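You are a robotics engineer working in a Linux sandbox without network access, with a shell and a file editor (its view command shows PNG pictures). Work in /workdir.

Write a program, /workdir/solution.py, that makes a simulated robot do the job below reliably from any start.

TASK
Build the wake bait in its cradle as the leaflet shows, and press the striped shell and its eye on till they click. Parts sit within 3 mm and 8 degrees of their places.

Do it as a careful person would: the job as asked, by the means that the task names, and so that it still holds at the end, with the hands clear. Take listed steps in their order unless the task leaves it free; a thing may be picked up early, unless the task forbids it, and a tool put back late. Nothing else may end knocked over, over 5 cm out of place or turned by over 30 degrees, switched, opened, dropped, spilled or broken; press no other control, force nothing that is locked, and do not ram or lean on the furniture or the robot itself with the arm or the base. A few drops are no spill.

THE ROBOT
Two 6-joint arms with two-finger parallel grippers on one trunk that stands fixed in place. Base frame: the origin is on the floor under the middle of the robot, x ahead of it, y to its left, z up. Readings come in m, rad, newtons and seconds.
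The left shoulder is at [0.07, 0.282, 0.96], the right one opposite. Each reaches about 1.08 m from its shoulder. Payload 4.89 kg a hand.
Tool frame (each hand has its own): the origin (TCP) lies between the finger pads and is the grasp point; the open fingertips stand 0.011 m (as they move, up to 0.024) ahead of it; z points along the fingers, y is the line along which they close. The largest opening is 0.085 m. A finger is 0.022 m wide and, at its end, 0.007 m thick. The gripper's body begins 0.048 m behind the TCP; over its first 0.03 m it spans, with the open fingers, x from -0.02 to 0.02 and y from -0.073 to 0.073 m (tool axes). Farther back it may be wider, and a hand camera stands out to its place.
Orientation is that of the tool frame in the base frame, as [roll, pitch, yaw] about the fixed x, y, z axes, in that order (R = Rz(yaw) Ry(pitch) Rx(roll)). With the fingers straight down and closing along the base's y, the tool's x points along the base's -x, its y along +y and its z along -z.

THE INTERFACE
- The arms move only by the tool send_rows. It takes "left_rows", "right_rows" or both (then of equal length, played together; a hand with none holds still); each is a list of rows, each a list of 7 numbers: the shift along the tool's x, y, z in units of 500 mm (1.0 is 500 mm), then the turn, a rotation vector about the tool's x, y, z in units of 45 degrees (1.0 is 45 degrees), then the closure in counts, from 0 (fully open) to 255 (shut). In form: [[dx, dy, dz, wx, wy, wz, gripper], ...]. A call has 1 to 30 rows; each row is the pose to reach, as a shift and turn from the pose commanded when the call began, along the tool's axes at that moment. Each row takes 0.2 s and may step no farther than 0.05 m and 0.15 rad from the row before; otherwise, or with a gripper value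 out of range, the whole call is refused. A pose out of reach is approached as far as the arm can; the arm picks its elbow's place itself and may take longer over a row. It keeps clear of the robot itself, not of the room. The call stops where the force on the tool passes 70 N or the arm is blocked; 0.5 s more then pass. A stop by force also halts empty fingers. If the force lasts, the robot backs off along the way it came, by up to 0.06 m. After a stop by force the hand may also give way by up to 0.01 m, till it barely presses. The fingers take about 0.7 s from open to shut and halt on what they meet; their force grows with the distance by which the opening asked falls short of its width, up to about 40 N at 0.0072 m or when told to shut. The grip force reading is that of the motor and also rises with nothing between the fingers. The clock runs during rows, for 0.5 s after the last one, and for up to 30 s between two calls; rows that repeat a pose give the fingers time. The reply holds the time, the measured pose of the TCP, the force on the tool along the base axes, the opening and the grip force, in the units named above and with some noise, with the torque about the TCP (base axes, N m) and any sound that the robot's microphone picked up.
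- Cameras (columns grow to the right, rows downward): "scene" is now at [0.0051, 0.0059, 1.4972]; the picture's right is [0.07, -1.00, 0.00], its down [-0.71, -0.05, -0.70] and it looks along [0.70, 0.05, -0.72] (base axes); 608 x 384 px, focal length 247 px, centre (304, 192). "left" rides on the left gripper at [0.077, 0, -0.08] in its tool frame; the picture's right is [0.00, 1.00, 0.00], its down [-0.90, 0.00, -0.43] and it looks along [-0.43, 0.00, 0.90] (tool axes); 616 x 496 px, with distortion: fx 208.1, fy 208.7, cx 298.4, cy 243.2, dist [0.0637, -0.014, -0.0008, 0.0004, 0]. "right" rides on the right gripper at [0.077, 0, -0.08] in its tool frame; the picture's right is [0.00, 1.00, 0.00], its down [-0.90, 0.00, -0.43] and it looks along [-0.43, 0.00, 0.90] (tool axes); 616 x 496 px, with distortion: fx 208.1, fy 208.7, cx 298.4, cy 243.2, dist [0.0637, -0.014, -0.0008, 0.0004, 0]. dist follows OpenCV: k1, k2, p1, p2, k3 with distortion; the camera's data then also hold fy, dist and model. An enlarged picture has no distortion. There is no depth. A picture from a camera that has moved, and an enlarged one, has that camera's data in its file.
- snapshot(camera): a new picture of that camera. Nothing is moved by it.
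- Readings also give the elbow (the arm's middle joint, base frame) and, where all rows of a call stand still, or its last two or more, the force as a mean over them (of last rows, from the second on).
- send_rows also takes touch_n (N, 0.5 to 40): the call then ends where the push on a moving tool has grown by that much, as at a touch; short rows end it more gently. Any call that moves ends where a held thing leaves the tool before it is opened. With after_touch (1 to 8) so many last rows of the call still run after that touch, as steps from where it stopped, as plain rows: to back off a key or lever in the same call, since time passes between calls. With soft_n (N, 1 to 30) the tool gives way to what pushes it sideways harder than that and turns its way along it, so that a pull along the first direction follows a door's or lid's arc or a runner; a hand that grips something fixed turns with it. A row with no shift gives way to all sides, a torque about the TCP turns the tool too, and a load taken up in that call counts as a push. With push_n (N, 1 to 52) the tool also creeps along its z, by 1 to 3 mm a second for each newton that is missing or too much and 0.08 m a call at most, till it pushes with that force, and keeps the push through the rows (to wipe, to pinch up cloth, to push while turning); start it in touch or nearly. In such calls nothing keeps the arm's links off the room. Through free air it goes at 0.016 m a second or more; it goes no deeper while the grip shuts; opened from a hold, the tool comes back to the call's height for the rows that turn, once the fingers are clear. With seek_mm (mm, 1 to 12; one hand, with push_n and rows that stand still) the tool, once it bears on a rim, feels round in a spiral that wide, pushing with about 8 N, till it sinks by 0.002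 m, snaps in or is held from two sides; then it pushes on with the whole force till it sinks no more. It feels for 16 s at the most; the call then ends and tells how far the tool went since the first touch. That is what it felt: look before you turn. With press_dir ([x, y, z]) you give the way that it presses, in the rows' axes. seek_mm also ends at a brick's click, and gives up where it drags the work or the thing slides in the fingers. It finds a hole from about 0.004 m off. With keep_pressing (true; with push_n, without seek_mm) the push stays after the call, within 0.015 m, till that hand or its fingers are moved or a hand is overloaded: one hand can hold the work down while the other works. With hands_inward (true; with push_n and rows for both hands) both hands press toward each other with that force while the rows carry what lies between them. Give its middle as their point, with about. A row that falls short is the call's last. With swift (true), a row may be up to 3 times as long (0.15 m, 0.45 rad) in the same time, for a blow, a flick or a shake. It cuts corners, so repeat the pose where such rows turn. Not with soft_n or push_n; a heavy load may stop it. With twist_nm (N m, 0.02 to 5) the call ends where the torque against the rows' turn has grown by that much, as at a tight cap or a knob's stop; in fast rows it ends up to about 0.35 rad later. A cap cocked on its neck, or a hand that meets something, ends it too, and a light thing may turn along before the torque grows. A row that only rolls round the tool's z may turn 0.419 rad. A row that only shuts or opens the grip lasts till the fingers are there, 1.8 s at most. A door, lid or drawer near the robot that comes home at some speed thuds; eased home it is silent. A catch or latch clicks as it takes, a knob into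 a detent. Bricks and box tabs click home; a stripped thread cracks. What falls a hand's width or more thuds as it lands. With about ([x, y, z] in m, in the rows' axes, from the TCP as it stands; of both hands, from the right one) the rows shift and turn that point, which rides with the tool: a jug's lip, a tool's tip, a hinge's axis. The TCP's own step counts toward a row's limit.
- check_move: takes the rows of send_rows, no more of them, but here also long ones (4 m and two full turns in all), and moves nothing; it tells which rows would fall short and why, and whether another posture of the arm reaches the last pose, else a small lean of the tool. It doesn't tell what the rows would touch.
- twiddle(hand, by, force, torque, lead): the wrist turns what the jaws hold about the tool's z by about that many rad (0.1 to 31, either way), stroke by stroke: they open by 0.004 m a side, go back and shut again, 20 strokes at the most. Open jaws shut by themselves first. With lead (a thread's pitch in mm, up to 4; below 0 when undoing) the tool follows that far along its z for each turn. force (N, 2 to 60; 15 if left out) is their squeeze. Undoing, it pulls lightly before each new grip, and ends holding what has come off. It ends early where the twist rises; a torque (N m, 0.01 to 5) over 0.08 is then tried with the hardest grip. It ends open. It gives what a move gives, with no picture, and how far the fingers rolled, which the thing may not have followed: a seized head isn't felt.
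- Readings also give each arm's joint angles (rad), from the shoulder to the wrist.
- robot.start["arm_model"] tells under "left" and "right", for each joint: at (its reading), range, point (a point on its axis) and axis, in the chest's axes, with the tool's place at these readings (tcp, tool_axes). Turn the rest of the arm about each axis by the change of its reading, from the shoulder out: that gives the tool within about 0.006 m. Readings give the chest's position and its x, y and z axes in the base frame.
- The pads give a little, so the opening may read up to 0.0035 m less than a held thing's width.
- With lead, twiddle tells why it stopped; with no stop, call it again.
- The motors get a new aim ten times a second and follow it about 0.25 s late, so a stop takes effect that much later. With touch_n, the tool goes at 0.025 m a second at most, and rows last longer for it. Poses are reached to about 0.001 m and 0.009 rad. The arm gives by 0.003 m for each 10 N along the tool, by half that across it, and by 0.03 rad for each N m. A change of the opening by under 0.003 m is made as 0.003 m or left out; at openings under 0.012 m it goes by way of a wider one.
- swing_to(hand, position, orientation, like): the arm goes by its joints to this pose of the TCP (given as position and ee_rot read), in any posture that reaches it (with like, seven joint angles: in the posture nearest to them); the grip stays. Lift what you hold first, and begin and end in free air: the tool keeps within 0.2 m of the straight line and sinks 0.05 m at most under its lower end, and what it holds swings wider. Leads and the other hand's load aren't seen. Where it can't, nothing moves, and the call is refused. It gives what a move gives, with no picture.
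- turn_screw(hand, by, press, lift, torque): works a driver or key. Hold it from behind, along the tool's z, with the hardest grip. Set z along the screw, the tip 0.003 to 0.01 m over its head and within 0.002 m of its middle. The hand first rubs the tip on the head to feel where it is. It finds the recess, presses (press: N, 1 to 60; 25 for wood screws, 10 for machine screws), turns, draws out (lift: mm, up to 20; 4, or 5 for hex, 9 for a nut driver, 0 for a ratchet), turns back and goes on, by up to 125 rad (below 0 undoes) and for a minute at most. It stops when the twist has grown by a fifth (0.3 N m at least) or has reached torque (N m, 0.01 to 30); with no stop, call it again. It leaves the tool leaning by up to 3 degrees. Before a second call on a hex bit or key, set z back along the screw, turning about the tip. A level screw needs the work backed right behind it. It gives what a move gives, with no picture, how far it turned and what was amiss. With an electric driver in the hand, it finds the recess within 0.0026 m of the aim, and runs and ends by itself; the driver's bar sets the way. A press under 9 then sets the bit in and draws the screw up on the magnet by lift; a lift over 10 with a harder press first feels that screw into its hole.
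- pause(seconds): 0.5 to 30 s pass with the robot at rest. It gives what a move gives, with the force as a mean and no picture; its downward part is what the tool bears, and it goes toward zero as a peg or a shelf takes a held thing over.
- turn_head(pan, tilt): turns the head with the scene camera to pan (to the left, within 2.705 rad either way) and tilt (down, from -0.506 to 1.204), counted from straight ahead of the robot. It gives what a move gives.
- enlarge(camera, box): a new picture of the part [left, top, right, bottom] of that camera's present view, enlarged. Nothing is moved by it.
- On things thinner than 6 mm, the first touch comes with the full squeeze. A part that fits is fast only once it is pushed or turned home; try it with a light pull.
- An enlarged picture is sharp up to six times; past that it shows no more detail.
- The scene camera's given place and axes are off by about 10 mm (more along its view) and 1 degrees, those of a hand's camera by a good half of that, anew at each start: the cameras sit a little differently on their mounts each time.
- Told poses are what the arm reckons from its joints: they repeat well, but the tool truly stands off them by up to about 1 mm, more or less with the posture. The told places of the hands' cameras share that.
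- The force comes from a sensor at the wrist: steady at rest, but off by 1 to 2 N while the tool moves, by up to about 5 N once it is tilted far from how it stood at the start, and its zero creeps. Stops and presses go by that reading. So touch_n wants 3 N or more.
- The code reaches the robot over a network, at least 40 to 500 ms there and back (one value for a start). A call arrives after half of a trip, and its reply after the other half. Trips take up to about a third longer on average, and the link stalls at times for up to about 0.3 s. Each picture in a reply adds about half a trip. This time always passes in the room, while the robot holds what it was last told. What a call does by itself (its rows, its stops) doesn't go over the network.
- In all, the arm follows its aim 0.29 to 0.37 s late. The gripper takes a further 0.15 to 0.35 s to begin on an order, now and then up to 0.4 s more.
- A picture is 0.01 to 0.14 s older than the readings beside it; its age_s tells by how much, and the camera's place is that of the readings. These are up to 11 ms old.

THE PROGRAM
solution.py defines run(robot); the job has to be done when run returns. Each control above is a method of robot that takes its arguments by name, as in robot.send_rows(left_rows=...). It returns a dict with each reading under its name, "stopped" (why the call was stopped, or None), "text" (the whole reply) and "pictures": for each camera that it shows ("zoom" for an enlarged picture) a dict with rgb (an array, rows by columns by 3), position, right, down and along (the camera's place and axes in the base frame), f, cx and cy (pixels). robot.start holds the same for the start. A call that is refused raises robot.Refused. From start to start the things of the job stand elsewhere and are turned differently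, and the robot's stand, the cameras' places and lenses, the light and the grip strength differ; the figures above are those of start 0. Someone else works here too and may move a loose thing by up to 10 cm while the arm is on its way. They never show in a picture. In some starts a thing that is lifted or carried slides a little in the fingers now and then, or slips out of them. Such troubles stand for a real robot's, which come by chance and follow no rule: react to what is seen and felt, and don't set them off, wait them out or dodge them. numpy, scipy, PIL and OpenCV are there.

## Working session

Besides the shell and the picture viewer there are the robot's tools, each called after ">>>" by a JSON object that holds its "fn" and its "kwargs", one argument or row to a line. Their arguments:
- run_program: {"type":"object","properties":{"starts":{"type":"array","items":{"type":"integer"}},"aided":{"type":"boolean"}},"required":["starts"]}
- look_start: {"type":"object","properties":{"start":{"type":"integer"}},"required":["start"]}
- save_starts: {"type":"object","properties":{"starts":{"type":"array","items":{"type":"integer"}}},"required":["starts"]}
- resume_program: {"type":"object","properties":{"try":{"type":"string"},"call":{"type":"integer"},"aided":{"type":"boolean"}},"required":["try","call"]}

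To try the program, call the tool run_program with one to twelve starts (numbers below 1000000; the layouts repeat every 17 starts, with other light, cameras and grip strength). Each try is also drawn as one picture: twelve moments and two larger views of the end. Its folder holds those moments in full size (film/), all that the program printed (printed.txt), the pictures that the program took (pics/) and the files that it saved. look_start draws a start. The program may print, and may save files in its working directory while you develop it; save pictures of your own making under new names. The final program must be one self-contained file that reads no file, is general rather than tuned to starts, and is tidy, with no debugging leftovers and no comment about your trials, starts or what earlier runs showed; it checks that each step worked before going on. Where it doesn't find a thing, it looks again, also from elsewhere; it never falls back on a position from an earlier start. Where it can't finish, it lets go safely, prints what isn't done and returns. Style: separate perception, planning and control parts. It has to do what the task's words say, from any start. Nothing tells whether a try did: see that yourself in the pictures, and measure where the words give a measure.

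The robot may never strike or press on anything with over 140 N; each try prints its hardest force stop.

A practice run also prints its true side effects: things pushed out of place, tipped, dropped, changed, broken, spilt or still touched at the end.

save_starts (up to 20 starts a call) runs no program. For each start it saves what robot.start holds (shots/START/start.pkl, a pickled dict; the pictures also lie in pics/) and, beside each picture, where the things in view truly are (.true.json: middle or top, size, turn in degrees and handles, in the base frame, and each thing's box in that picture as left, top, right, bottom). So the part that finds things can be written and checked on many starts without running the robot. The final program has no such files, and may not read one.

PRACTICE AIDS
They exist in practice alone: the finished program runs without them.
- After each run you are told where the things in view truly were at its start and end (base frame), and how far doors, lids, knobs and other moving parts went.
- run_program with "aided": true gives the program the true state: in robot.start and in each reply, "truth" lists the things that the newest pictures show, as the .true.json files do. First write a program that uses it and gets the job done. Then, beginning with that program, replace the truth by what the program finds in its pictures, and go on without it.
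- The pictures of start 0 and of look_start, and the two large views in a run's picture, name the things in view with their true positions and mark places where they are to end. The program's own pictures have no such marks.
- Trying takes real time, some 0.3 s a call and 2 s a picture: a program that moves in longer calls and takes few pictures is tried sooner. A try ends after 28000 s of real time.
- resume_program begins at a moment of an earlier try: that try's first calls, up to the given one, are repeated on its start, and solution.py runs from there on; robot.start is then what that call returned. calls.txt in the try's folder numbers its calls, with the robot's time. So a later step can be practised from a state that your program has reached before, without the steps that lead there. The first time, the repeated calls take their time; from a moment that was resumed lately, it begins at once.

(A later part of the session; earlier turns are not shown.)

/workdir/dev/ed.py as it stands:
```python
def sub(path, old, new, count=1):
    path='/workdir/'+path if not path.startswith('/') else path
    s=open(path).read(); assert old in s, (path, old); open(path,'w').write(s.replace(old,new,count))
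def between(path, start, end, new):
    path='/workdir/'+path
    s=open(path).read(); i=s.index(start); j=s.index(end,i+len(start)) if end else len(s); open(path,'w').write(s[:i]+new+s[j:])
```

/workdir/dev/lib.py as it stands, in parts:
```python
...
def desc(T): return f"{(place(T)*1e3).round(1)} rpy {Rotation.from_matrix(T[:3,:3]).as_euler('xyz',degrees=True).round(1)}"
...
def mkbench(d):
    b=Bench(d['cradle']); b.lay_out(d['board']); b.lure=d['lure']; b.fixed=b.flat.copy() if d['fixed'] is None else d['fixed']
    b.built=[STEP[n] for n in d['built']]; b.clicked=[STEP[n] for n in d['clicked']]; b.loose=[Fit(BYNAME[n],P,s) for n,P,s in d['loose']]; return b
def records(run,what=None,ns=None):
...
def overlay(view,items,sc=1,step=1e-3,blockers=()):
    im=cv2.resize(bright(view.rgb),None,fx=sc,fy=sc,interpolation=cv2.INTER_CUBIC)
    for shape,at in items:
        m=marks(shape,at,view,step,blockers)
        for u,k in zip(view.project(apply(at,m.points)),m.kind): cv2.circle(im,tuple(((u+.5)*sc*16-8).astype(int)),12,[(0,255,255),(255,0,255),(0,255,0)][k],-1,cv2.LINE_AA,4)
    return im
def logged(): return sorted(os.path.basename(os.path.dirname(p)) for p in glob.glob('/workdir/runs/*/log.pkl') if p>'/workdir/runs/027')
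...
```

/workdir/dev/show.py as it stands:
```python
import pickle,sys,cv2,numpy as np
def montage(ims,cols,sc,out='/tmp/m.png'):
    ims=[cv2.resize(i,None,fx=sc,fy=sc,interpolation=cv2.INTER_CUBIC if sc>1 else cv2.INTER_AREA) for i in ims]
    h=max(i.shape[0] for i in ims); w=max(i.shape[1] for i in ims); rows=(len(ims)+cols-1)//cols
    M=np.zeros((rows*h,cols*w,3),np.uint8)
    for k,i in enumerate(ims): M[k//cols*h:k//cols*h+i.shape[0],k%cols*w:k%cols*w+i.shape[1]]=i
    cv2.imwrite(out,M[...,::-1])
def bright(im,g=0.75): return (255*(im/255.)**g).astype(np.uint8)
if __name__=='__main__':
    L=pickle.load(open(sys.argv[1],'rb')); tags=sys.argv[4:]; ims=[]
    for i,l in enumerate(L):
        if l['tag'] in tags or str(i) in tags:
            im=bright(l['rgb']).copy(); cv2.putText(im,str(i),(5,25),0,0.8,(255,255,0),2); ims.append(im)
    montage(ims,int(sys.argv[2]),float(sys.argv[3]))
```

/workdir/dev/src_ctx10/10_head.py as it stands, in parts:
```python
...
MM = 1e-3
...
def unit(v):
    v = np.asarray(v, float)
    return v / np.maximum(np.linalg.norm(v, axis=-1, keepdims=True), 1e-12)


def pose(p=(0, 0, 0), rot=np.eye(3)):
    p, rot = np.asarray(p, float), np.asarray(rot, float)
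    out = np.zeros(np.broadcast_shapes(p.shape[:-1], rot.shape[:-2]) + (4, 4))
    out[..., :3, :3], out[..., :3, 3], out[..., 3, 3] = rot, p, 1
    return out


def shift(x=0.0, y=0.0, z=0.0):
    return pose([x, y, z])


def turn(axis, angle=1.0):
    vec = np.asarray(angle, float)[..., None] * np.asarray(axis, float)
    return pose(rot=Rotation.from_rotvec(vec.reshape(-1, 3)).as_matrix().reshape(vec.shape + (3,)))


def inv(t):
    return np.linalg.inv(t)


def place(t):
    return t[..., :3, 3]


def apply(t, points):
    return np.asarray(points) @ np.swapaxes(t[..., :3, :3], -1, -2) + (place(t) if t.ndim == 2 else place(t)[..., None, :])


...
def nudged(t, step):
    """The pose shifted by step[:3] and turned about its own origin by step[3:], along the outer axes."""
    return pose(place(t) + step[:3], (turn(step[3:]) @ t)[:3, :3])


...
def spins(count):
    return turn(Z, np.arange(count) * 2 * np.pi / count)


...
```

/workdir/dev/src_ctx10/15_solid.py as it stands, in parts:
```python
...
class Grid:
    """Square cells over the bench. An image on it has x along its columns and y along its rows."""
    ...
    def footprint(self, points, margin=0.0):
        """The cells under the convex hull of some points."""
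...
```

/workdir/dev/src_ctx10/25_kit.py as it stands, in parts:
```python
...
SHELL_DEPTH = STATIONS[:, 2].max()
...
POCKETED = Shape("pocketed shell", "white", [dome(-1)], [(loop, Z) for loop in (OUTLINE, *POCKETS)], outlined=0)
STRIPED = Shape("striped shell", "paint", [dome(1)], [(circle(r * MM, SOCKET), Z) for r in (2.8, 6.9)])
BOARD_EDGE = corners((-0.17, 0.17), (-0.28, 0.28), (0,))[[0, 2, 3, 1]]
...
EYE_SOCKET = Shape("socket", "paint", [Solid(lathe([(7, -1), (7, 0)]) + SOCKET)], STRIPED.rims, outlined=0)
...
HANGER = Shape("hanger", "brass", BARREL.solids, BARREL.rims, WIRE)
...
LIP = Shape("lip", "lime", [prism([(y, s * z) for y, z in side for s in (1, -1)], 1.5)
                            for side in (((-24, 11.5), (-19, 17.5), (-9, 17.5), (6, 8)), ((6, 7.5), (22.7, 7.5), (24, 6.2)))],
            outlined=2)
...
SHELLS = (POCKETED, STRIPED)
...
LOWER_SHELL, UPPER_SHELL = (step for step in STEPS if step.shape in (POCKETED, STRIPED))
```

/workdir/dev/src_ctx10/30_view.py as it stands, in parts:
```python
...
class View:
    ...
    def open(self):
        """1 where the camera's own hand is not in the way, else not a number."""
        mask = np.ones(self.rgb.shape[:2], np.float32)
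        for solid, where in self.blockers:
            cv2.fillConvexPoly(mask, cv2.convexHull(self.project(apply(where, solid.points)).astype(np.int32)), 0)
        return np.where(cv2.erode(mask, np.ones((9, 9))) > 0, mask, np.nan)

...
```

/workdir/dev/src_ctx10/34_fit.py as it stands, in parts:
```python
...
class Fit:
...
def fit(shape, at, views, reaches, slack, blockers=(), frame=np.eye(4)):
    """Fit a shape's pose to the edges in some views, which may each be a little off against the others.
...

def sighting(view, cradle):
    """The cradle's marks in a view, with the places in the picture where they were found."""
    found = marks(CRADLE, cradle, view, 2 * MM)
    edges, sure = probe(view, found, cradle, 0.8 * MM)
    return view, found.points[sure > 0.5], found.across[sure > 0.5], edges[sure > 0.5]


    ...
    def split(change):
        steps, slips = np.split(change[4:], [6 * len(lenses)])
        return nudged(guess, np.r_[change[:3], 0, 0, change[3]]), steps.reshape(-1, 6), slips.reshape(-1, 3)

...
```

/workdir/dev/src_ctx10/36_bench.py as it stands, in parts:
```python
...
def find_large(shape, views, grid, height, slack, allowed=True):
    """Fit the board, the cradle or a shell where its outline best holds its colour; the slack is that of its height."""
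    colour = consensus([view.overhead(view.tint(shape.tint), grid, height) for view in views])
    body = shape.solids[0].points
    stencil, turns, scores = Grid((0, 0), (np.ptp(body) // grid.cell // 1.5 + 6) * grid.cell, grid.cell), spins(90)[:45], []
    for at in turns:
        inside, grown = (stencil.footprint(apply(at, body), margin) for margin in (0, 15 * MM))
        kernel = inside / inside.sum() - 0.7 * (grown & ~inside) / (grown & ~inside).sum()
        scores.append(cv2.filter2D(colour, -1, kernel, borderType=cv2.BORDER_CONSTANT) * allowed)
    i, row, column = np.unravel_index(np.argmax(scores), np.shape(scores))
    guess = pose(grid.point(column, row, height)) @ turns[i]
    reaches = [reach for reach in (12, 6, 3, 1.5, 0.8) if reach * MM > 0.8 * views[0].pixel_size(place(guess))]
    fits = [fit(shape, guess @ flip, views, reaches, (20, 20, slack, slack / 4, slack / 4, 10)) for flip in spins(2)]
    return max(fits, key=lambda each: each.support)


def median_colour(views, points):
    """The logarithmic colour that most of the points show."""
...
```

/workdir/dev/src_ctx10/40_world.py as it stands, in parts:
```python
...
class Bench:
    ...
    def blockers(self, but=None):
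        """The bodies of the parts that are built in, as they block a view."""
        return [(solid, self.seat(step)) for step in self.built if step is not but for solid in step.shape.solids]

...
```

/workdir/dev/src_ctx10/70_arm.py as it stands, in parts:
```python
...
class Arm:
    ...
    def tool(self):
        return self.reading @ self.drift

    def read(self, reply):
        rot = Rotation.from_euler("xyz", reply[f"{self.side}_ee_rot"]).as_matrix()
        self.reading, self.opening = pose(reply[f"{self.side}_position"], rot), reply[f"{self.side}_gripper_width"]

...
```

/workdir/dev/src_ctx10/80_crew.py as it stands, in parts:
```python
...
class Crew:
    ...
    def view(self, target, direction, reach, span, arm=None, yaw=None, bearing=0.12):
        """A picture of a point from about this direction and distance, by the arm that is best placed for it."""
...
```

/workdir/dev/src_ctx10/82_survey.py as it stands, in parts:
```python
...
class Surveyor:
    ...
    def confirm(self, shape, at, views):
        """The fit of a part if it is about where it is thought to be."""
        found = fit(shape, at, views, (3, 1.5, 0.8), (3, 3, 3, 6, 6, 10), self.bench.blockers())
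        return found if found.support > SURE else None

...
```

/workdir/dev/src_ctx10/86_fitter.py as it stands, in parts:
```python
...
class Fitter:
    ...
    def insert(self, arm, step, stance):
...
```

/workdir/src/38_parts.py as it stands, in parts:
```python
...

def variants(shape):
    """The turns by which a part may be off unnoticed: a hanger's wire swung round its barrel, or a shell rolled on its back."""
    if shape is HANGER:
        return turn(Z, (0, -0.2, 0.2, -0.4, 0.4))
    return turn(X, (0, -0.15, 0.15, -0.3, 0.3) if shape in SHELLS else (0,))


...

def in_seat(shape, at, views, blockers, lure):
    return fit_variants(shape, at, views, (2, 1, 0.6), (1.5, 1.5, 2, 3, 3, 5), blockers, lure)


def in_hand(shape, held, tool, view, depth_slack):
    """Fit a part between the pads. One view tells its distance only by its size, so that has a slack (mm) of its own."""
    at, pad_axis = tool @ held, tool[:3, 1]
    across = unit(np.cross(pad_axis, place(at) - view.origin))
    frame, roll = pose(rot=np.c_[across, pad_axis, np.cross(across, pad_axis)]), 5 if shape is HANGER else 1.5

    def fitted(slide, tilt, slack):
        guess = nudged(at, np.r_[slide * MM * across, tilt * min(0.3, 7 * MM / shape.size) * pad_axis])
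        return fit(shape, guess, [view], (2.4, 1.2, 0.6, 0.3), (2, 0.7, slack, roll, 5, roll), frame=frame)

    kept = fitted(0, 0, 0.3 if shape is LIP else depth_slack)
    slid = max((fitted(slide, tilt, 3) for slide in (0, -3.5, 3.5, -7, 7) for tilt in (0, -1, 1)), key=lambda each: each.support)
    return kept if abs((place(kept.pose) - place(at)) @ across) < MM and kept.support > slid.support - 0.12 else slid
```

```bash
cd /workdir; cat > /tmp/a.py <<'E'
exec(open('/workdir/dev/lib.py').read())
ims=[]
for r in records('030_start3',['in_hand','approach','confirm'],[499,504,513,517,530,540,551,561,566,568,617,680]):
    v=r['views'][0]
    if r['shape'] is not STRIPED: continue
    T=[t for t in r['truth'] if 'striped' in t['name']]
    print(r['what'],r['n'],'%.2f'%r['support'],desc(r['pose']),[(t['centre'],t.get('tilt')) for t in T])
    at=r['pose']
    if r['what']=='confirm':
        at=find_large(STRIPED,r['views'],Grid(place(at),0.2,2*MM),at[2,3],15).pose
    for a in (0,-.12,.12,-.24,.24,-.36,.36):
        P=shift(z=8*MM)
        f=fit(STRIPED,at@P@turn(X,a)@inv(P),r['views'],(2.4,1.2,.6,.3) if r['what']=='in_hand' else (3,1.5,.8),(2,2,2,5,3,3),frame=at)
        print('   ',a,'%.2f'%f.support,desc(f.pose))
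    if r['n'] in (551,561,566,568): ims.append(overlay(v,[(STRIPED,r['pose'])]))
montage(ims,2,1)
E
python3 /tmp/a.py
```

```text
approach 499 0.92 [ 866.8 -121.8  749. ] rpy [ -0.8  -0.4 -93.6] [([0.867, -0.122, 0.758], 0)]
    0 0.92 [ 866.8 -121.5  749.2] rpy [ -1.   -0.7 -93.7]
    -0.12 0.92 [ 866.8 -121.5  749.2] rpy [ -1.6  -0.7 -93.7]
    0.12 0.88 [ 866.9 -121.7  749. ] rpy [  0.8  -0.4 -93.6]
    -0.24 0.62 [ 866.1 -120.8  747.6] rpy [-15.3   0.2 -93.7]
    0.24 0.73 [ 867.1 -122.4  749.8] rpy [  9.2  -1.3 -93.3]
    -0.36 0.66 [ 865.8 -121.3  747.5] rpy [-19.6  -0.7 -93.6]
    0.36 0.69 [ 867.2 -122.6  750.2] rpy [ 16.9   0.  -93.2]
in_hand 504 0.96 [ 866.6 -122.5  784.9] rpy [ -0.6  -0.5 -93.6] [([0.867, -0.122, 0.793], 0)]
    0 0.94 [ 866.6 -122.9  784.8] rpy [ -0.4  -0.3 -93.6]
    -0.12 0.79 [ 866.3 -122.7  784.8] rpy [ -7.7  -1.  -93.6]
    0.12 0.94 [ 866.6 -123.   784.7] rpy [ -0.   -0.2 -93.5]
    -0.24 0.80 [ 866.3 -122.8  784.8] rpy [-11.3  -1.2 -93.5]
    0.24 0.72 [ 866.8 -122.4  784.9] rpy [  9.8  -1.1 -93.4]
    -0.36 0.16 [ 864.1 -122.3  785.5] rpy [-21.6  -0.5 -93.7]
    0.36 0.13 [ 869.2 -122.5  785.2] rpy [ 19.7  -0.2 -93.3]
confirm 513 0.22 [658.2  51.5 767.9] rpy [-2.2  0.5 90.7] [([0.625, 0.051, 0.758], 22)]
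    0 0.82 [628.3  49.9 747.4] rpy [ 1.2  0.4 92.9]
    -0.12 0.83 [628.6  50.3 747.3] rpy [-7.2  0.7 92.8]
    0.12 0.82 [628.2  49.8 747.6] rpy [ 2.8  0.5 92.8]
    -0.24 0.81 [628.7  50.4 747.4] rpy [-9.2  0.8 92.8]
    0.24 0.81 [628.   49.9 748. ] rpy [ 5.   0.5 92.9]
    -0.36 0.72 [629.2  49.9 747.2] rpy [-17.1   0.7  92.9]
    0.36 0.60 [627.2  50.6 747. ] rpy [12.2  0.2 92.6]
approach 517 0.78 [626.6  51.  747.3] rpy [ 1.4  0.3 92.6] [([0.625, 0.051, 0.758], 22)]
    0 0.78 [626.6  51.1 747.3] rpy [ 2.3  0.4 92.6]
    -0.12 0.81 [626.8  50.9 747.3] rpy [-6.6  0.2 92.6]
    0.12 0.80 [626.4  51.2 747.6] rpy [ 6.8  0.4 92.5]
    -0.24 0.79 [626.9  51.1 747.6] rpy [-9.3  0.5 92.7]
    0.24 0.52 [625.8  51.6 745.8] rpy [17.6 -1.3 92.3]
    -0.36 0.46 [628.3  51.6 747.4] rpy [-19.3  -0.3  93.9]
    0.36 0.53 [625.6  52.4 746.8] rpy [23.7 -0.8 91.9]
confirm 530 0.20 [627.6 -83.9 747.1] rpy [ 0.2 -0.4 93. ] [([0.621, -0.068, 0.757], 18)]
    0 0.80 [623.2 -66.9 747.4] rpy [-0.3 -0.5 89.2]
    -0.12 0.81 [623.4 -66.7 747.3] rpy [-2.  -0.3 89.1]
    0.12 0.81 [623.1 -66.9 747.6] rpy [ 0.5 -0.6 89.2]
    -0.24 0.81 [623.7 -66.6 747.1] rpy [-5.6 -0.2 89.1]
    0.24 0.81 [622.9 -66.9 747.7] rpy [ 1.4 -0.6 89.2]
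    -0.36 0.75 [624.6 -66.6 745.9] rpy [-18.   -0.2  89.1]
    0.36 0.41 [620.8 -66.8 748. ] rpy [14.8 -1.2 88.9]
approach 540 0.80 [622.2 -69.4 746.3] rpy [-1.2 -1.2 89.4] [([0.621, -0.068, 0.757], 18)]
    0 0.82 [622.2 -68.8 746. ] rpy [-2.3 -0.7 89.4]
    -0.12 0.81 [622.3 -69.6 746.5] rpy [-7.7 -0.9 89.4]
    0.12 0.78 [621.9 -68.9 745.8] rpy [ 5.2 -0.9 89.5]
    -0.24 0.88 [622.4 -69.3 747.8] rpy [-17.2  -0.6  89.2]
    0.24 0.74 [621.7 -69.4 746.3] rpy [12.8 -1.  89.5]
    -0.36 0.53 [623.3 -69.7 745.7] rpy [-23.9  -0.   89. ]
    0.36 0.73 [621.7 -69.1 746.7] rpy [17.8 -0.5 89.6]
confirm 551 0.31 [620.6 -69.1 742. ] rpy [ 2.6 -1.2 88.5] [([0.617, -0.068, 0.756], 15)]
    0 0.80 [617.9 -68.5 746.3] rpy [-1.5 -0.9 88.8]
    -0.12 0.79 [618.3 -68.5 745.4] rpy [-6.4 -0.9 88.8]
    0.12 0.80 [617.8 -68.4 746.3] rpy [-1.  -0.9 88.8]
    -0.24 0.90 [618.4 -68.2 745.7] rpy [-15.4  -0.6  88.7]
    0.24 0.72 [617.2 -68.3 746.9] rpy [ 0.8 -0.2 88.5]
    -0.36 0.91 [618.4 -68.2 745.7] rpy [-15.6  -0.7  88.7]
    0.36 0.37 [615.8 -68.3 746.2] rpy [14.4 -0.9 88.8]
approach 561 0.83 [618.4 -67.8 746.3] rpy [-1.7 -0.4 88.5] [([0.617, -0.068, 0.756], 15)]
    0 0.82 [618.5 -67.7 746.4] rpy [-2.  -0.4 88.5]
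    -0.12 0.80 [618.6 -67.5 746.2] rpy [-8.3 -0.4 88.6]
    0.12 0.81 [618.2 -67.6 746.8] rpy [ 5.9 -0.4 88.5]
    -0.24 0.84 [618.8 -67.6 746.8] rpy [-15.9  -0.4  88.6]
    0.24 0.80 [618.2 -67.2 747.2] rpy [ 9.  -0.  88.4]
    -0.36 0.85 [618.8 -67.4 746.9] rpy [-18.9  -0.3  88.6]
    0.36 0.51 [617.3 -67.6 746.3] rpy [21.4 -0.3 88.1]
in_hand 566 0.85 [619.1 -67.3 781.4] rpy [-1.3 -0.4 88.3] [([0.618, -0.068, 0.79], 15)]
    0 0.87 [619.1 -67.1 781.5] rpy [-0.6 -0.3 88.2]
    -0.12 0.83 [619.2 -67.2 781.2] rpy [-7.9 -0.4 88.4]
    0.12 0.86 [619.  -67.1 781.8] rpy [ 2.2 -0.3 88.2]
    -0.24 0.90 [619.2 -67.4 781.6] rpy [-16.5  -0.5  88.6]
    0.24 0.33 [617.4 -68.2 781.1] rpy [12.9  1.3 87.5]
    -0.36 0.29 [622.1 -67.4 781.7] rpy [-22.9  -1.   87.6]
    0.36 0.25 [616.6 -66.8 781.3] rpy [17.1 -0.9 88. ]
in_hand 568 0.81 [654.6  51.7 825.3] rpy [ 0.9 -0.  90.9] [([0.654, 0.051, 0.834], 13)]
    0 0.79 [654.6  51.7 825.3] rpy [ 1.2 -0.1 90.8]
    -0.12 0.78 [654.7  51.9 825.1] rpy [-6.1  0.2 91. ]
    0.12 0.80 [654.4  52.1 825.3] rpy [ 4.2 -0.3 90.8]
    -0.24 0.83 [654.8  51.6 825.3] rpy [-12.7  -0.1  91.1]
    0.24 0.59 [654.2  52.5 825.3] rpy [12.7 -1.3 90.6]
    -0.36 0.28 [657.2  51.5 826.1] rpy [-21.   -0.   90.7]
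    0.36 0.18 [651.6  51.9 826. ] rpy [21.3  0.1 91.2]
in_hand 617 0.80 [655.9  53.5 824.6] rpy [ 0.8 -0.5 90.4] [([0.655, 0.053, 0.833], 14)]
    0 0.79 [655.9  53.5 824.6] rpy [ 0.8 -0.5 90.4]
    -0.12 0.73 [655.9  53.4 824.4] rpy [-5.5 -0.6 90.6]
    0.12 0.73 [655.6  53.9 824.5] rpy [ 4.5 -1.2 90.3]
    -0.24 0.82 [656.1  53.2 824.8] rpy [-15.1  -0.6  90.7]
    0.24 0.61 [655.5  54.4 824.6] rpy [11.8 -1.8 90.2]
    -0.36 0.30 [658.7  53.4 825. ] rpy [-21.7  -0.9  90. ]
    0.36 0.18 [653.7  53.7 825.1] rpy [20.1 -0.4 90. ]
confirm 680 0.42 [843.9 -42.  754.2] rpy [-2.6  0.8 91.3] [([0.843, -0.042, 0.76], 4)]
    0 0.93 [842.7 -42.  749.8] rpy [-4.5 -0.1 90.9]
    -0.12 0.92 [842.8 -42.  749.7] rpy [-4.9 -0.  90.9]
    0.12 0.92 [842.6 -42.  750. ] rpy [-3.5 -0.1 90.9]
    -0.24 0.86 [843.2 -41.9 749.6] rpy [-8.1 -0.1 90.9]
    0.24 0.89 [842.4 -42.  750.3] rpy [-1.5 -0.2 91. ]
    -0.36 0.75 [843.9 -41.7 749.2] rpy [-19.5  -0.7  91.1]
    0.36 0.51 [841.2 -42.1 749.5] rpy [14.2 -0.8 90.8]
```

View /tmp/m.png

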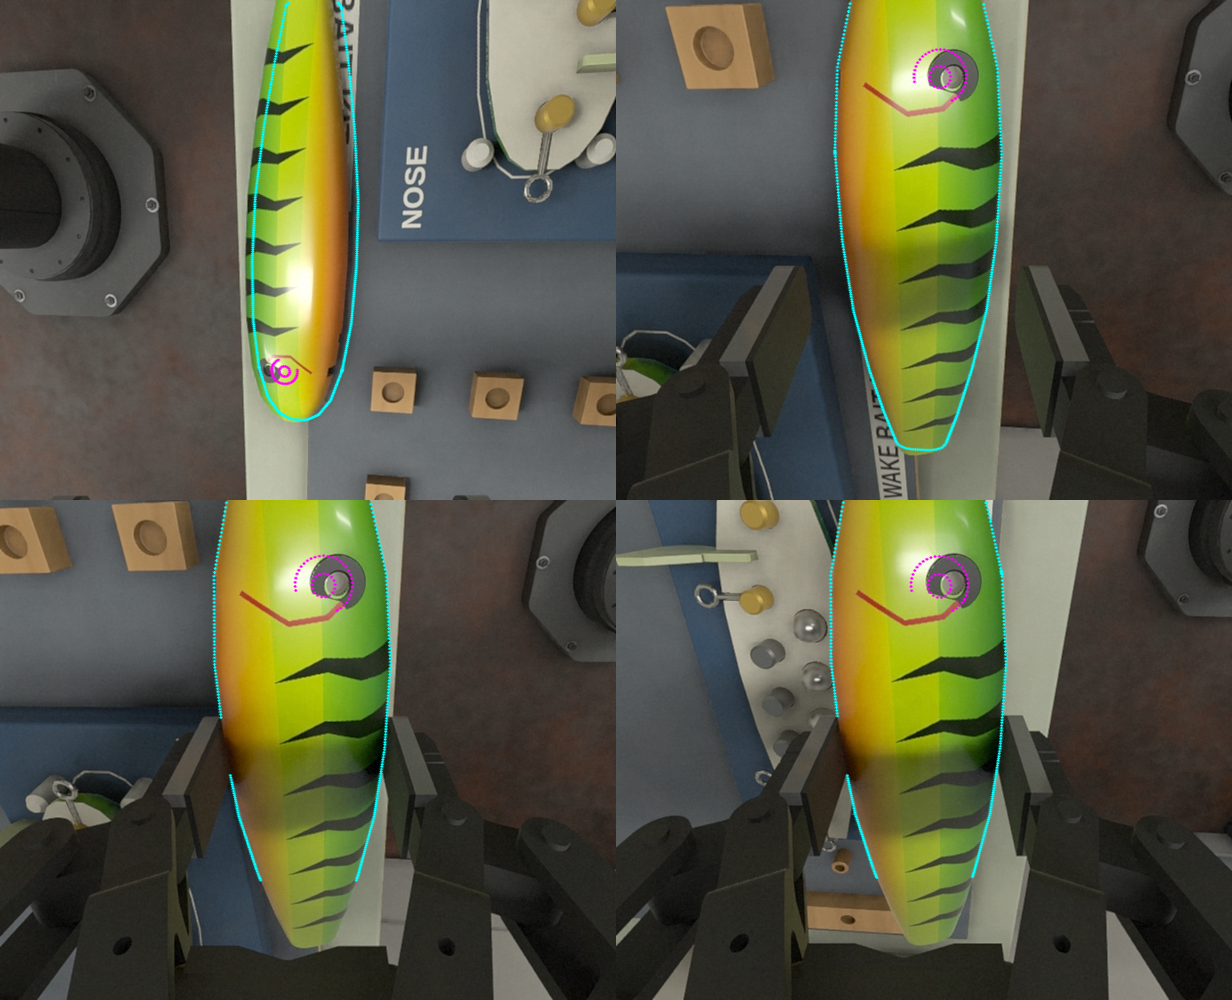

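```bash
cd /workdir; python3 - <<'E'
import sys; sys.path.insert(0,'/workdir/dev')
from ed import *
between('src/38_parts.py','def variants(shape):','def in_seat(','')
sub('src/34_fit.py','def sighting(view, cradle):','''ROLLS = turn(X, (0, -0.13, 0.13, -0.26, 0.26, -0.39, 0.39))
VARIANTS = {HANGER: turn(Z, (0, -0.2, 0.2, -0.4, 0.4)), POCKETED: ROLLS, STRIPED: shift(z=8 * MM) @ ROLLS @ shift(z=-8 * MM)}


def fit_variants(shape, at, views, *arguments, **options):
    """Fit a shape also from turns that hardly change its outline: a hanger's wire swung round, or a shell rolled.

    The striped shell's roll shows in where its socket is.
    """
    fits = [fit(shape, at @ each, views, *arguments, **options) for each in VARIANTS.get(shape, spins(1))]
    scores = np.array([each.support + 0.05 * (each is fits[0]) for each in fits])
    if shape is STRIPED:
        scores += [0.3 * fit(EYE_SOCKET, each.pose, views, (0.8,), (0.3, 0.3, 0.3, 0.1, 0.1, 0.1)).support for each in fits]
    return fits[scores.argmax()]


def sighting(view, cradle):''')
between('src/38_parts.py','def in_hand(','''

# ====''' if 0 else None,'''def in_hand(shape, held, tool, view, depth_slack):
    """Fit a part between the pads. One view tells its distance only by its size, so that has a slack (mm) of its own."""
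    at, pad_axis = tool @ held, tool[:3, 1]
    across = unit(np.cross(pad_axis, place(at) - view.origin))
    frame, roll = pose(rot=np.c_[across, pad_axis, np.cross(across, pad_axis)]), 5 if shape is HANGER else 1.5

    def fitted(guess, slack, method=fit):
        return method(shape, guess, [view], (2.4, 1.2, 0.6, 0.3), (2, 0.7, slack, roll, 5, roll), frame=frame)

    slides = [np.r_[slide * MM * across, tilt * min(0.3, 7 * MM / shape.size) * pad_axis]
              for slide in (0, -3.5, 3.5, -7, 7) for tilt in (0, -1, 1)]
    kept = fitted(at, 0.3 if shape is LIP else depth_slack, fit_variants)
    slid = max((fitted(nudged(at, slide), 3) for slide in slides), key=lambda each: each.support)
    if abs((place(kept.pose) - place(at)) @ across) < MM and kept.support > slid.support - 0.12:
        return kept
    return fitted(slid.pose, 1, fit_variants) if shape in VARIANTS else slid


''')
sub('src/82_survey.py','found = fit(shape, at, views, (3, 1.5, 0.8), (3, 3, 3, 6, 6, 10), self.bench.blockers())','found = fit_variants(shape, at, views, (3, 1.5, 0.8), (3, 3, 3, 6, 6, 10), self.bench.blockers())')
sub('src/36_bench.py','''    return max(fits, key=lambda each: each.support)


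def median''','''    found = max(fits, key=lambda each: each.support)
    return fit_variants(shape, found.pose, views, reaches[-3:], (3, 3, 3, 3, 3, 3)) if shape in SHELLS else found


def median''')
E
tail -30 src/38_parts.py
cat > /tmp/a.py <<'E'
exec(open('/workdir/dev/lib.py').read())
def tilt(P): return np.degrees(np.arccos(P[2,2]))
for run in logged():
  out=[]
  for r in records(run,['in_hand','confirm','sits','sweep']):
    if r['n']>700: break
    if r['what']=='sweep':
        b=mkbench(r['bench']); grid = Grid(place(b.board), (0.3, 0.41), 3 * MM); on=grid.footprint(apply(b.board, BOARD_EDGE), 0.04)
        for shape, height in ((POCKETED, SHELL_DEPTH), (STRIPED, 4 * MM)):
            if r['n']<80:
                f=find_large(shape,r['views'],grid,b.board[2,3]+height,3,on); T=[t for t in r['truth'] if shape.name.split()[0] in t['name']]
                out.append('sw %s %.2f %.0f/%s'%(shape.name[0],f.support,tilt(f.pose),T[0].get('tilt') if T else ''))
        continue
    shape=r['shape']
    if shape not in SHELLS: continue
    v=r['views'][0]; T=[t for t in r['truth'] if shape.name.split()[0] in t['name']]; b=mkbench(r['bench'])
    if r['what']=='in_hand': f=in_hand(shape,inv(v.tool)@r['at'],v.tool,v,1.0)
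    elif r['what']=='sits': f=in_seat(shape,r['at'],r['views'],b.blockers(but=LOWER_SHELL if shape is POCKETED else UPPER_SHELL),b.lure)
    else: f=find_large(shape,r['views'],Grid(place(r['at']),0.2,2*MM),r['at'][2,3],15)
    out.append('%s %s %.2f %.0f(%.0f)/%s'%(r['what'][:2],shape.name[0],f.support,tilt(f.pose),tilt(r['pose']),T[0].get('tilt') if T else ''))
  print(run,' | '.join(out),flush=True)
E
time python3 /tmp/a.py
```

```text
def close_up(kind, views, spot, floor):
    """The small part of a kind that close views show at a spot, if any."""
    found = identify(kind, [Sheet(view, Grid(spot, 0.05, MM), spot[2]) for view in views], spot, floor, close=True)
    return shaken(found, views) if found.promise > 0.12 else None


def in_seat(shape, at, views, blockers, lure):
    return fit_variants(shape, at, views, (2, 1, 0.6), (1.5, 1.5, 2, 3, 3, 5), blockers, lure)


def in_hand(shape, held, tool, view, depth_slack):
    """Fit a part between the pads. One view tells its distance only by its size, so that has a slack (mm) of its own."""
    at, pad_axis = tool @ held, tool[:3, 1]
    across = unit(np.cross(pad_axis, place(at) - view.origin))
    frame, roll = pose(rot=np.c_[across, pad_axis, np.cross(across, pad_axis)]), 5 if shape is HANGER else 1.5

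    def fitted(guess, slack, method=fit):
        return method(shape, guess, [view], (2.4, 1.2, 0.6, 0.3), (2, 0.7, slack, roll, 5, roll), frame=frame)

    slides = [np.r_[slide * MM * across, tilt * min(0.3, 7 * MM / shape.size) * pad_axis]
              for slide in (0, -3.5, 3.5, -7, 7) for tilt in (0, -1, 1)]
    kept = fitted(at, 0.3 if shape is LIP else depth_slack, fit_variants)
    slid = max((fitted(nudged(at, slide), 3) for slide in slides), key=lambda each: each.support)
    if abs((place(kept.pose) - place(at)) @ across) < MM and kept.support > slid.support - 0.12:
        return kept
    return fitted(slid.pose, 1, fit_variants) if shape in VARIANTS else slid


027_start10 sw p 0.88 1/2 | sw s 0.83 2/0 | in p 0.94 1(1)/1 | in p 0.96 1(0)/0 | si p 0.94 1(1)/2 | si p 0.98 2(2)/2 | in s 0.95 1(2)/0 | in s 0.95 2(2)/3 | si s 0.92 2(2)/2
027_start2 sw p 1.00 1/2 | sw s 0.92 0/0 | in p 0.97 2(2)/2 | in p 0.98 0(0)/0 | si p 0.98 1(1)/2 | si p 0.81 4(4)/2 | co s 0.92 1(1)/0 | in s 0.88 1(1)/0 | in s 0.86 4(5)/5 | si s 0.97 1(1)/2
027_start4 sw p 0.98 0/2 | sw s 0.93 1/0 | in p 0.99 1(1)/1 | in p 0.99 1(1)/0 | si p 0.99 1(1)/2
028_start0 sw p 0.99 0/2 | sw s 0.83 2/0 | in p 0.99 1(1)/1 | in p 0.97 0(0)/0 | si p 0.98 1(1)/2 | si p 0.99 2(2)/2 | in s 0.92 1(1)/0 | in s 0.96 2(2)/3 | si s 0.87 1(1)/2
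028_start3 sw p 0.97 2/2 | sw s 0.84 2/0 | in p 0.99 2(2)/2 | in p 0.97 0(0)/0 | si p 0.98 1(1)/2
028_start4 sw p 0.97 0/2 | sw s 0.97 0/0 | in p 0.98 1(1)/1 | in p 0.98 0(0)/1 | si p 0.98 1(1)/2 | si p 0.95 2(2)/2 | co s 0.93 0(0)/0 | co s 0.95 0(1)/0 | in s 0.98 1(1)/0 | in s 0.85 5(2)/2 | si s 0.97 1(1)/2
028_start5 sw p 0.99 0/2 | sw s 0.68 1/0 | in p 0.99 2(2)/1 | in p 0.98 0(0)/1 | si p 0.98 2(2)/2
028_start7 sw p 0.97 1/2 | sw s 0.79 1/0 | in p 0.97 2(2)/1 | in p 0.97 0(0)/1 | si p 0.98 1(1)/2 | si p 0.97 2(2)/2 | in s 0.99 1(1)/0 | in s 0.89 2(2)/2 | si s 0.98 1(1)/2
028_start8 sw p 0.84 1/2 | sw s 0.76 0/0 | in p 0.97 2(2)/2 | in p 0.96 1(1)/0 | si p 0.89 1(1)/2 | si p 0.92 2(2)/2 | co s 0.91 5(4)/0 | co s 0.92 4(1)/0 | co s 0.84 3(2)/0 | co s 0.80 1(1)/0 | in s 0.90 0(0)/0 | in s 0.87 2(2)/2 | in s 0.92 3(3)/3 | si s 0.91 1(1)/2
029_start11 sw p 0.98 1/2 | sw s 0.81 4/0 | in p 0.97 1(1)/1 | in p 0.97 0(0)/0 | si p 0.99 1(1)/2
029_start12 sw p 0.98 0/2 | sw s 0.94 0/0 | in p 0.94 1(1)/0 | in p 0.97 0(0)/0 | si p 0.97 1(1)/2 | si p 0.96 2(2)/2 | in s 0.92 1(1)/0 | in s 0.92 2(2)/2 | si s 0.93 1(1)/2
029_start3 sw p 0.97 3/2 | sw s 0.82 2/0 | co p 0.98 1(3)/2 | in p 0.98 1(1)/2 | in p 0.98 0(0)/0 | si p 0.98 1(1)/2 | si p 0.97 1(1)/2 | in s 0.96 1(1)/0 | co s 0.83 8(2)/22 | si p 0.93 1(1)/2 | si p 0.97 1(1)/2 | si p 0.98 1(1)/2 | si p 0.99 1(1)/2
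029_start5 sw p 0.99 1/2 | sw s 0.73 1/0 | in p 0.98 1(1)/1 | in p 0.97 0(0)/0 | si p 0.98 1(1)/2 | si p 0.92 3(3)/2 | co s 0.91 4(2)/0 | co s 0.87 4(5)/0 | in s 0.90 2(2)/0 | in s 0.91 3(3)/5 | co s 0.90 0(2)/0 | in s 0.93 1(1)/0 | co s 0.89 0(0)/0 | in s 0.88 1(1)/0 | in s 0.80 3(3)/4 | si s 0.96 1(1)/2
029_start6 sw p 0.99 0/2 | sw s 0.80 0/0 | in p 0.98 2(2)/2 | in p 0.98 0(0)/0 | si p 0.97 1(1)/2 | si p 0.95 2(2)/2 | in s 0.98 0(0)/0 | co s 0.87 1(1)/0 | in s 0.87 1(1)/0 | in s 0.92 6(2)/3 | si s 0.96 1(1)/1
029_start9 sw p 0.78 0/2 | sw s 0.78 1/0 | co p 0.86 2(1)/2 | co p 0.91 2(3)/2 | co p 0.84 4(3)/2 | in p 0.89 2(2)/1 | in p 0.90 0(0)/1 | si p 0.90 0(0)/2 | si p 0.98 2(2)/2 | co s 0.93 4(3)/0 | co s 0.87 0(2)/0 | in s 0.95 0(0)/0 | in s 0.85 2(2)/3 | si s 0.98 1(1)/2
030_start3 sw p 0.97 3/2 | sw s 0.82 2/0 | co p 0.98 1(3)/2 | in p 0.98 1(1)/2 | in p 0.98 0(0)/0 | si p 0.98 1(1)/2 | si p 0.97 1(1)/2 | in s 0.96 1(1)/0 | co s 0.83 8(2)/22 | co s 0.87 18(0)/18 | si p 0.97 1(1)/2 | co s 0.90 15(3)/15 | si p 0.97 1(1)/2 | in s 0.85 1(1)/15 | in s 0.81 1(1)/13 | in s 0.80 1(1)/14 | co s 0.92 4(3)/4 | si p 0.54 22(4)/12
real	3m36.917s
user	3m41.897s
sys	0m3.383s
```

```bash
cd /workdir; cat > /tmp/a.py <<'E'
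exec(open('/workdir/dev/lib.py').read())
ims=[]
for run,ns in (('030_start3',[504,566,568,617]),('028_start4',None),('029_start6',None)):
  for r in records(run,['in_hand'],ns):
    if r['shape'] is not STRIPED: continue
    v=r['views'][0]; T=[t for t in r['truth'] if 'striped' in t['name']]
    print(run,r['n'],T[0].get('tilt'))
    at=r['at']; pad_axis=v.tool[:3,1]; across = unit(np.cross(pad_axis, place(at) - view.origin)) if 0 else unit(np.cross(pad_axis, place(at) - v.origin))
    frame=pose(rot=np.c_[across, pad_axis, np.cross(across, pad_axis)])
    best=None
    for V in VARIANTS[STRIPED]:
        f=fit(STRIPED,at@V,[v],(2.4,1.2,.6,.3),(2,.7,1,1.5,5,1.5),frame=frame)
        f2=fit(STRIPED,at@V,[v],(2.4,1.2,.6,.3),(2,2,2,5,5,5),frame=frame)
        s=fit(EYE_SOCKET,f.pose,[v],(0.8,),(0.3, 0.3, 0.3, 0.1, 0.1, 0.1));s2=fit(EYE_SOCKET,f2.pose,[v],(1.5,0.8,),(1, 1, 0.3, 0.1, 0.1, 0.1))
        print('    %.2f %.2f'%(f.support,s.support),desc(f.pose),'   %.2f %.2f'%(f2.support,s2.support),desc(f2.pose), (place(s2.pose)-place(f2.pose))*1e3)
        if best is None or s2.support>best[0]: best=s2.support,f2.pose
    ims.append(overlay(v,[(STRIPED,best[1])]))
montage(ims[:6],3,0.8)
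E
time python3 /tmp/a.py
```

```text
030_start3 504 0
    0.96 0.86 [ 866.6 -122.5  784.9] rpy [ -0.6  -0.5 -93.6]    0.95 0.88 [ 866.6 -122.8  784.8] rpy [ -0.5  -0.4 -93.6] [0.12 0.39 0.06]
    0.83 0.33 [ 866.3 -122.1  784.9] rpy [ -8.2  -1.4 -93.6]    0.81 0.35 [ 866.3 -122.5  784.8] rpy [ -8.   -1.2 -93.6] [0.34 0.18 0.04]
    0.81 0.47 [ 866.7 -122.1  784.9] rpy [  6.5  -1.1 -93.5]    0.97 0.88 [ 866.6 -122.9  784.8] rpy [  0.3  -0.3 -93.5] [0.26 0.31 0.06]
    0.58 0.28 [ 866.1 -122.2  784.5] rpy [-15.6  -0.6 -93.6]    0.77 0.32 [ 866.2 -121.8  784. ] rpy [-11.   -0.8 -93.7] [ 0.16 -0.01 -0.  ]
    0.27 0.40 [ 868.4 -122.3  784.2] rpy [ 14.3  -1.3 -92.1]    0.78 0.45 [ 866.6 -122.3  784.9] rpy [  7.8  -1.  -93.2] [0.06 0.   0.  ]
    0.15 0.26 [ 863.8 -121.6  785.1] rpy [-23.1  -0.7 -93.5]    0.28 0.22 [ 864.9 -121.4  784.4] rpy [-25.1  -0.4 -93.1] [-0.06  0.15  0.02]
    0.14 0.37 [ 869.9 -122.1  784.7] rpy [ 21.8  -0.1 -92.8]    0.13 0.38 [ 870.  -122.   784.8] rpy [ 22.6  -0.3 -92.9] [ 0.03 -0.05 -0.01]
030_start3 566 15
    0.85 0.25 [619.1 -67.3 781.4] rpy [-1.3 -0.4 88.3]    0.84 0.31 [619.1 -67.5 781.4] rpy [-1.2 -0.6 88.3] [0.1  0.14 0.  ]
    0.84 0.22 [619.2 -67.2 781.1] rpy [-8.7 -0.3 88.4]    0.84 0.16 [619.2 -67.3 781.1] rpy [-9.  -0.5 88.5] [-0.01  0.01  0.  ]
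    0.63 0.29 [618.6 -67.4 780.9] rpy [ 6.3  0.2 88.7]    0.84 0.26 [619.  -67.5 781.8] rpy [ 2.2 -0.5 88.2] [ 0.04 -0.23 -0.01]
    0.68 0.60 [619.8 -67.6 780.7] rpy [-16.5   0.1  88.1]    0.90 0.73 [619.3 -67.4 781.6] rpy [-16.5  -0.5  88.6] [-0.1   0.02  0.01]
    0.35 0.33 [617.1 -68.8 779.8] rpy [13.5  2.  87.8]    0.35 0.26 [617.4 -68.7 780.8] rpy [11.8  1.2 87.5] [-0.35 -0.16 -0.  ]
    0.30 0.49 [621.9 -67.7 781. ] rpy [-23.9   0.4  87.9]    0.36 0.49 [621.  -67.3 779.5] rpy [-23.3   0.5  88.6] [ 0.02 -0.01  0.  ]
    0.19 0.10 [615.9 -67.2 781.1] rpy [20.8 -0.3 88.3]    0.17 0.13 [616.  -67.2 780.4] rpy [20.  -0.8 88.4] [-0.29 -0.08 -0.  ]
030_start3 568 13
    0.81 0.25 [654.6  51.7 825.3] rpy [ 0.9 -0.  90.9]    0.79 0.24 [654.6  51.7 825.3] rpy [ 1.2 -0.1 90.8] [0.12 0.03 0.01]
    0.77 0.19 [654.7  51.9 825.1] rpy [-7.   0.4 91. ]    0.78 0.19 [654.7  52.  825. ] rpy [-7.5  0.3 91. ] [0.11 0.02 0.  ]
    0.69 0.29 [654.2  51.8 826. ] rpy [ 8.2 -1.1 91. ]    0.79 0.23 [654.4  52.  825.3] rpy [ 4.4 -0.4 90.7] [-0.02  0.05  0.  ]
    0.30 0.63 [656.4  50.7 825.3] rpy [-14.8   1.4  89.9]    0.70 0.80 [654.8  51.  826.2] rpy [-15.9   0.8  91.4] [-0.1   0.03  0.02]
    0.18 0.32 [652.4  51.6 825.6] rpy [15.8  0.1 91.2]    0.56 0.30 [654.   52.7 824.6] rpy [14.5 -1.8 90.2] [-0.04  0.21  0.01]
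    0.27 0.41 [657.6  51.1 825.7] rpy [-22.    1.2  90.6]    0.26 0.51 [657.6  51.1 826.2] rpy [-22.9   0.8  90.6] [-0.08 -0.03  0.  ]
    0.16 0.22 [651.5  51.7 826.4] rpy [22.9  0.3 91.1]    0.16 0.20 [651.5  51.7 826.4] rpy [22.7  0.2 91.1] [ 0.1   0.05 -0.  ]
030_start3 617 14
    0.80 0.27 [655.9  53.5 824.6] rpy [ 0.8 -0.5 90.4]    0.79 0.26 [655.9  53.5 824.6] rpy [ 0.8 -0.5 90.4] [0.11 0.07 0.01]
    0.77 0.20 [656.   53.8 824.3] rpy [-6.9 -0.2 90.5]    0.78 0.16 [656.   53.9 824.3] rpy [-7.4 -0.3 90.5] [0.04 0.01 0.  ]
    0.70 0.25 [655.5  53.9 825. ] rpy [ 8.2 -1.6 90.5]    0.68 0.22 [655.5  54.  824.8] rpy [ 6.8 -1.4 90.4] [0.01 0.08 0.01]
    0.35 0.33 [657.5  52.4 823.4] rpy [-14.4   2.4  89.8]    0.61 0.72 [656.2  52.9 825.5] rpy [-13.9   0.8  90.8] [-0.54 -0.31  0.01]
    0.19 0.35 [654.1  52.9 824.1] rpy [15.7  1.  90.3]    0.41 0.31 [655.2  54.1 823.9] rpy [13.9 -1.4 89.7] [0.01 0.18 0.01]
    0.32 0.50 [658.9  53.3 824.7] rpy [-21.8  -0.6  89.9]    0.30 0.48 [659.1  52.8 825.3] rpy [-23.4   0.3  89.9] [-0.08 -0.01  0.  ]
    0.15 0.21 [653.   54.1 825.3] rpy [22.8 -1.  90.2]    0.18 0.23 [653.4  53.6 825.4] rpy [23.3 -0.4 89.6] [-0.01  0.11  0.  ]
028_start4 649 0
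    0.98 0.16 [ 914.6 -104.7  781.8] rpy [  0.5   0.2 100.2]    0.97 0.16 [ 914.5 -104.4  781.8] rpy [  0.4   0.5 100.2] [ 0.07 -0.09  0.01]
    0.85 0.13 [ 914.9 -104.8  781.4] rpy [ -7.   -0.4 100.3]    0.86 0.05 [ 914.8 -105.   781.7] rpy [ -5.2  -0.3 100.2] [ 0.03  0.02 -0.  ]
    0.98 0.00 [ 914.4 -104.9  781.8] rpy [  7.9   0.1 100.4]    0.98 0.00 [ 914.4 -104.8  781.7] rpy [  7.8   0.2 100.4] [0. 0. 0.]
    0.31 0.05 [ 917.1 -104.5  781.7] rpy [-14.5   2.7 100.1]    0.38 0.04 [ 916.4 -104.5  780.6] rpy [-15.5   0.5  99.1] [ 0.06  0.01 -0.  ]
    0.99 0.00 [ 914.3 -104.9  782. ] rpy [ 15.4   0.3 100.5]    0.98 0.00 [ 914.3 -104.8  782.1] rpy [ 15.3   0.5 100.5] [0. 0. 0.]
    0.18 0.09 [ 918.4 -104.1  781.7] rpy [-21.9   2.  100.3]    0.19 0.04 [ 918.6 -104.1  781.8] rpy [-22.    2.1 100.6] [-0.05  0.03 -0.  ]
    0.31 0.00 [ 912.8 -105.3  782.2] rpy [ 22.6   2.7 101.1]    0.69 0.00 [ 913.6 -106.   780.1] rpy [ 24.    2.6 101.1] [0. 0. 0.]
028_start4 652 2
    0.80 0.08 [724.8  73.1 820.4] rpy [  2.1  -1.2 -89.3]    0.82 0.11 [724.8  73.  820.7] rpy [ -1.4  -1.1 -89.4] [-0.    0.04  0.  ]
    0.85 0.08 [724.7  73.2 820.2] rpy [ -5.4  -0.2 -89.4]    0.83 0.08 [724.8  73.1 820.7] rpy [ -4.1  -0.9 -89.4] [-0.04 -0.04 -0.01]
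    0.76 0.00 [725.2  72.9 820.9] rpy [  9.5  -0.3 -89.3]    0.77 0.00 [725.2  72.8 820.9] rpy [  8.   -0.2 -89.3] [0. 0. 0.]
    0.29 0.16 [723.2  73.3 821.1] rpy [-12.7  -2.3 -88.9]    0.64 0.14 [724.1  72.7 822.1] rpy [-11.3  -1.2 -90. ] [-0.09  0.07  0.01]
    0.66 0.00 [725.6  73.1 820.8] rpy [ 17.   -1.  -89.5]    0.68 0.00 [725.5  73.2 820.8] rpy [ 17.6  -1.  -89.5] [0. 0. 0.]
    0.22 0.14 [721.9  73.2 821.1] rpy [-20.1   0.1 -89.1]    0.26 0.09 [722.   73.3 821.4] rpy [-19.4   0.3 -89.2] [ 0.05 -0.08 -0.01]
    0.24 0.00 [727.7  73.4 821.6] rpy [ 24.4  -1.3 -89.1]    0.23 0.00 [727.7  73.2 821.6] rpy [ 24.   -1.2 -89.1] [0. 0. 0.]
029_start6 428 0
    0.98 0.82 [939.9 -84.8 784.6] rpy [ -0.4  -0.2 -92.2]    0.98 0.82 [939.9 -84.8 784.6] rpy [ -0.4  -0.2 -92.2] [-0.02  0.01  0.01]
    0.85 0.23 [939.7 -85.2 784.8] rpy [ -7.9   0.2 -92.2]    0.86 0.24 [939.7 -84.8 784.8] rpy [ -7.3  -0.1 -92.2] [ 0.06 -0.04  0.  ]
    0.59 0.25 [940.3 -84.9 784. ] rpy [  7.   -1.  -92.5]    0.98 0.82 [939.9 -84.8 784.6] rpy [  0.   -0.2 -92.2] [ 0.07 -0.01  0.01]
    0.79 0.20 [939.2 -84.2 784.3] rpy [-15.2   0.5 -92.6]    0.79 0.27 [939.2 -84.9 784.3] rpy [-14.    1.  -92.6] [-0.03 -0.14 -0.  ]
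    0.34 0.72 [942.2 -85.2 784.3] rpy [ 14.2   2.6 -93.3]    0.49 0.73 [941.4 -85.4 785.3] rpy [ 12.8   0.1 -93.9] [ 0.03 -0.    0.  ]
    0.41 0.21 [938.  -84.8 785. ] rpy [-22.9  -3.9 -92.5]    0.83 0.18 [939.1 -84.9 784. ] rpy [-19.5   0.1 -92.3] [0.11 0.01 0.  ]
    0.22 0.22 [943.1 -85.3 785.4] rpy [ 22.   -0.3 -92.3]    0.20 0.22 [943.1 -85.4 785.3] rpy [ 21.2  -0.2 -92.3] [-0.04 -0.09  0.  ]
029_start6 448 0
    0.87 0.00 [ 905.4 -107.7  782.4] rpy [ -0.8  -0.1 -92.2]    0.88 0.00 [ 905.4 -107.7  782.4] rpy [ -0.2  -0.1 -92.2] [0. 0. 0.]
    0.62 0.05 [ 904.5 -107.6  781.8] rpy [ -8.3   0.8 -92. ]    0.81 0.05 [ 905.  -108.1  782.1] rpy [ -7.6  -0.8 -92.1] [0.06 0.09 0.01]
    0.86 0.00 [ 905.6 -107.9  782.8] rpy [  6.5  -0.1 -92.1]    0.85 0.00 [ 905.6 -107.9  782.8] rpy [  6.   -0.  -92.1] [0. 0. 0.]
    0.15 0.01 [ 903.  -107.5  783.1] rpy [-15.7  -0.9 -91.9]    0.47 0.07 [ 904.3 -107.6  782.2] rpy [-16.6  -0.2 -92.9] [ 0.04 -0.    0.  ]
    0.88 0.00 [ 905.7 -107.5  783.5] rpy [ 14.    0.3 -92.1]    0.86 0.00 [ 905.7 -107.7  783.5] rpy [ 14.5   0.5 -92. ] [0. 0. 0.]
    0.24 0.01 [ 901.9 -107.4  783.3] rpy [-23.1   0.9 -92. ]    0.23 0.05 [ 901.8 -107.4  783.3] rpy [-22.9   1.1 -91.8] [0.06 0.09 0.01]
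    0.14 0.00 [ 907.9 -107.7  783.1] rpy [ 21.5  -0.1 -92.2]    0.21 0.00 [ 907.4 -107.7  782.5] rpy [ 22.2  -2.  -91.3] [0. 0. 0.]
029_start6 450 3
    0.81 0.10 [843.4  24.4 825.1] rpy [  1.8  -1.3 -90.5]    0.88 0.13 [843.2  25.  824.1] rpy [  2.6  -0.5 -90.6] [-0.03  0.07  0.01]
    0.92 0.06 [843.1  24.2 824.3] rpy [ -5.9  -0.  -90.8]    0.94 0.06 [843.1  24.5 824.3] rpy [ -5.6  -0.2 -90.8] [0.07 0.06 0.01]
    0.79 0.00 [844.   24.3 825.8] rpy [  9.3  -0.9 -90.8]    0.86 0.00 [843.8  24.3 826.2] rpy [  8.1  -0.4 -90.6] [0. 0. 0.]
    0.72 0.00 [842.5  25.  826.3] rpy [-13.1   1.2 -90.3]    0.90 0.07 [843.   24.7 825.3] rpy [-15.6   0.1 -90.8] [0.08 0.02 0.  ]
    0.74 0.00 [844.3  24.5 825.6] rpy [ 16.7  -1.3 -91. ]    0.82 0.00 [844.   24.  826.5] rpy [ 17.8   0.  -90.6] [0. 0. 0.]
    0.25 0.13 [840.8  24.5 825.7] rpy [-20.7  -0.6 -90.5]    0.27 0.12 [840.8  24.6 826.1] rpy [-21.2  -1.8 -90.8] [-0.09  0.02  0.  ]
    0.15 0.00 [846.6  24.5 826.3] rpy [ 24.1   0.3 -90.4]    0.25 0.00 [846.   24.3 825.2] rpy [ 24.9  -1.7 -89.9] [0. 0. 0.]
real	0m7.590s
user	0m6.694s
sys	0m0.593s
```

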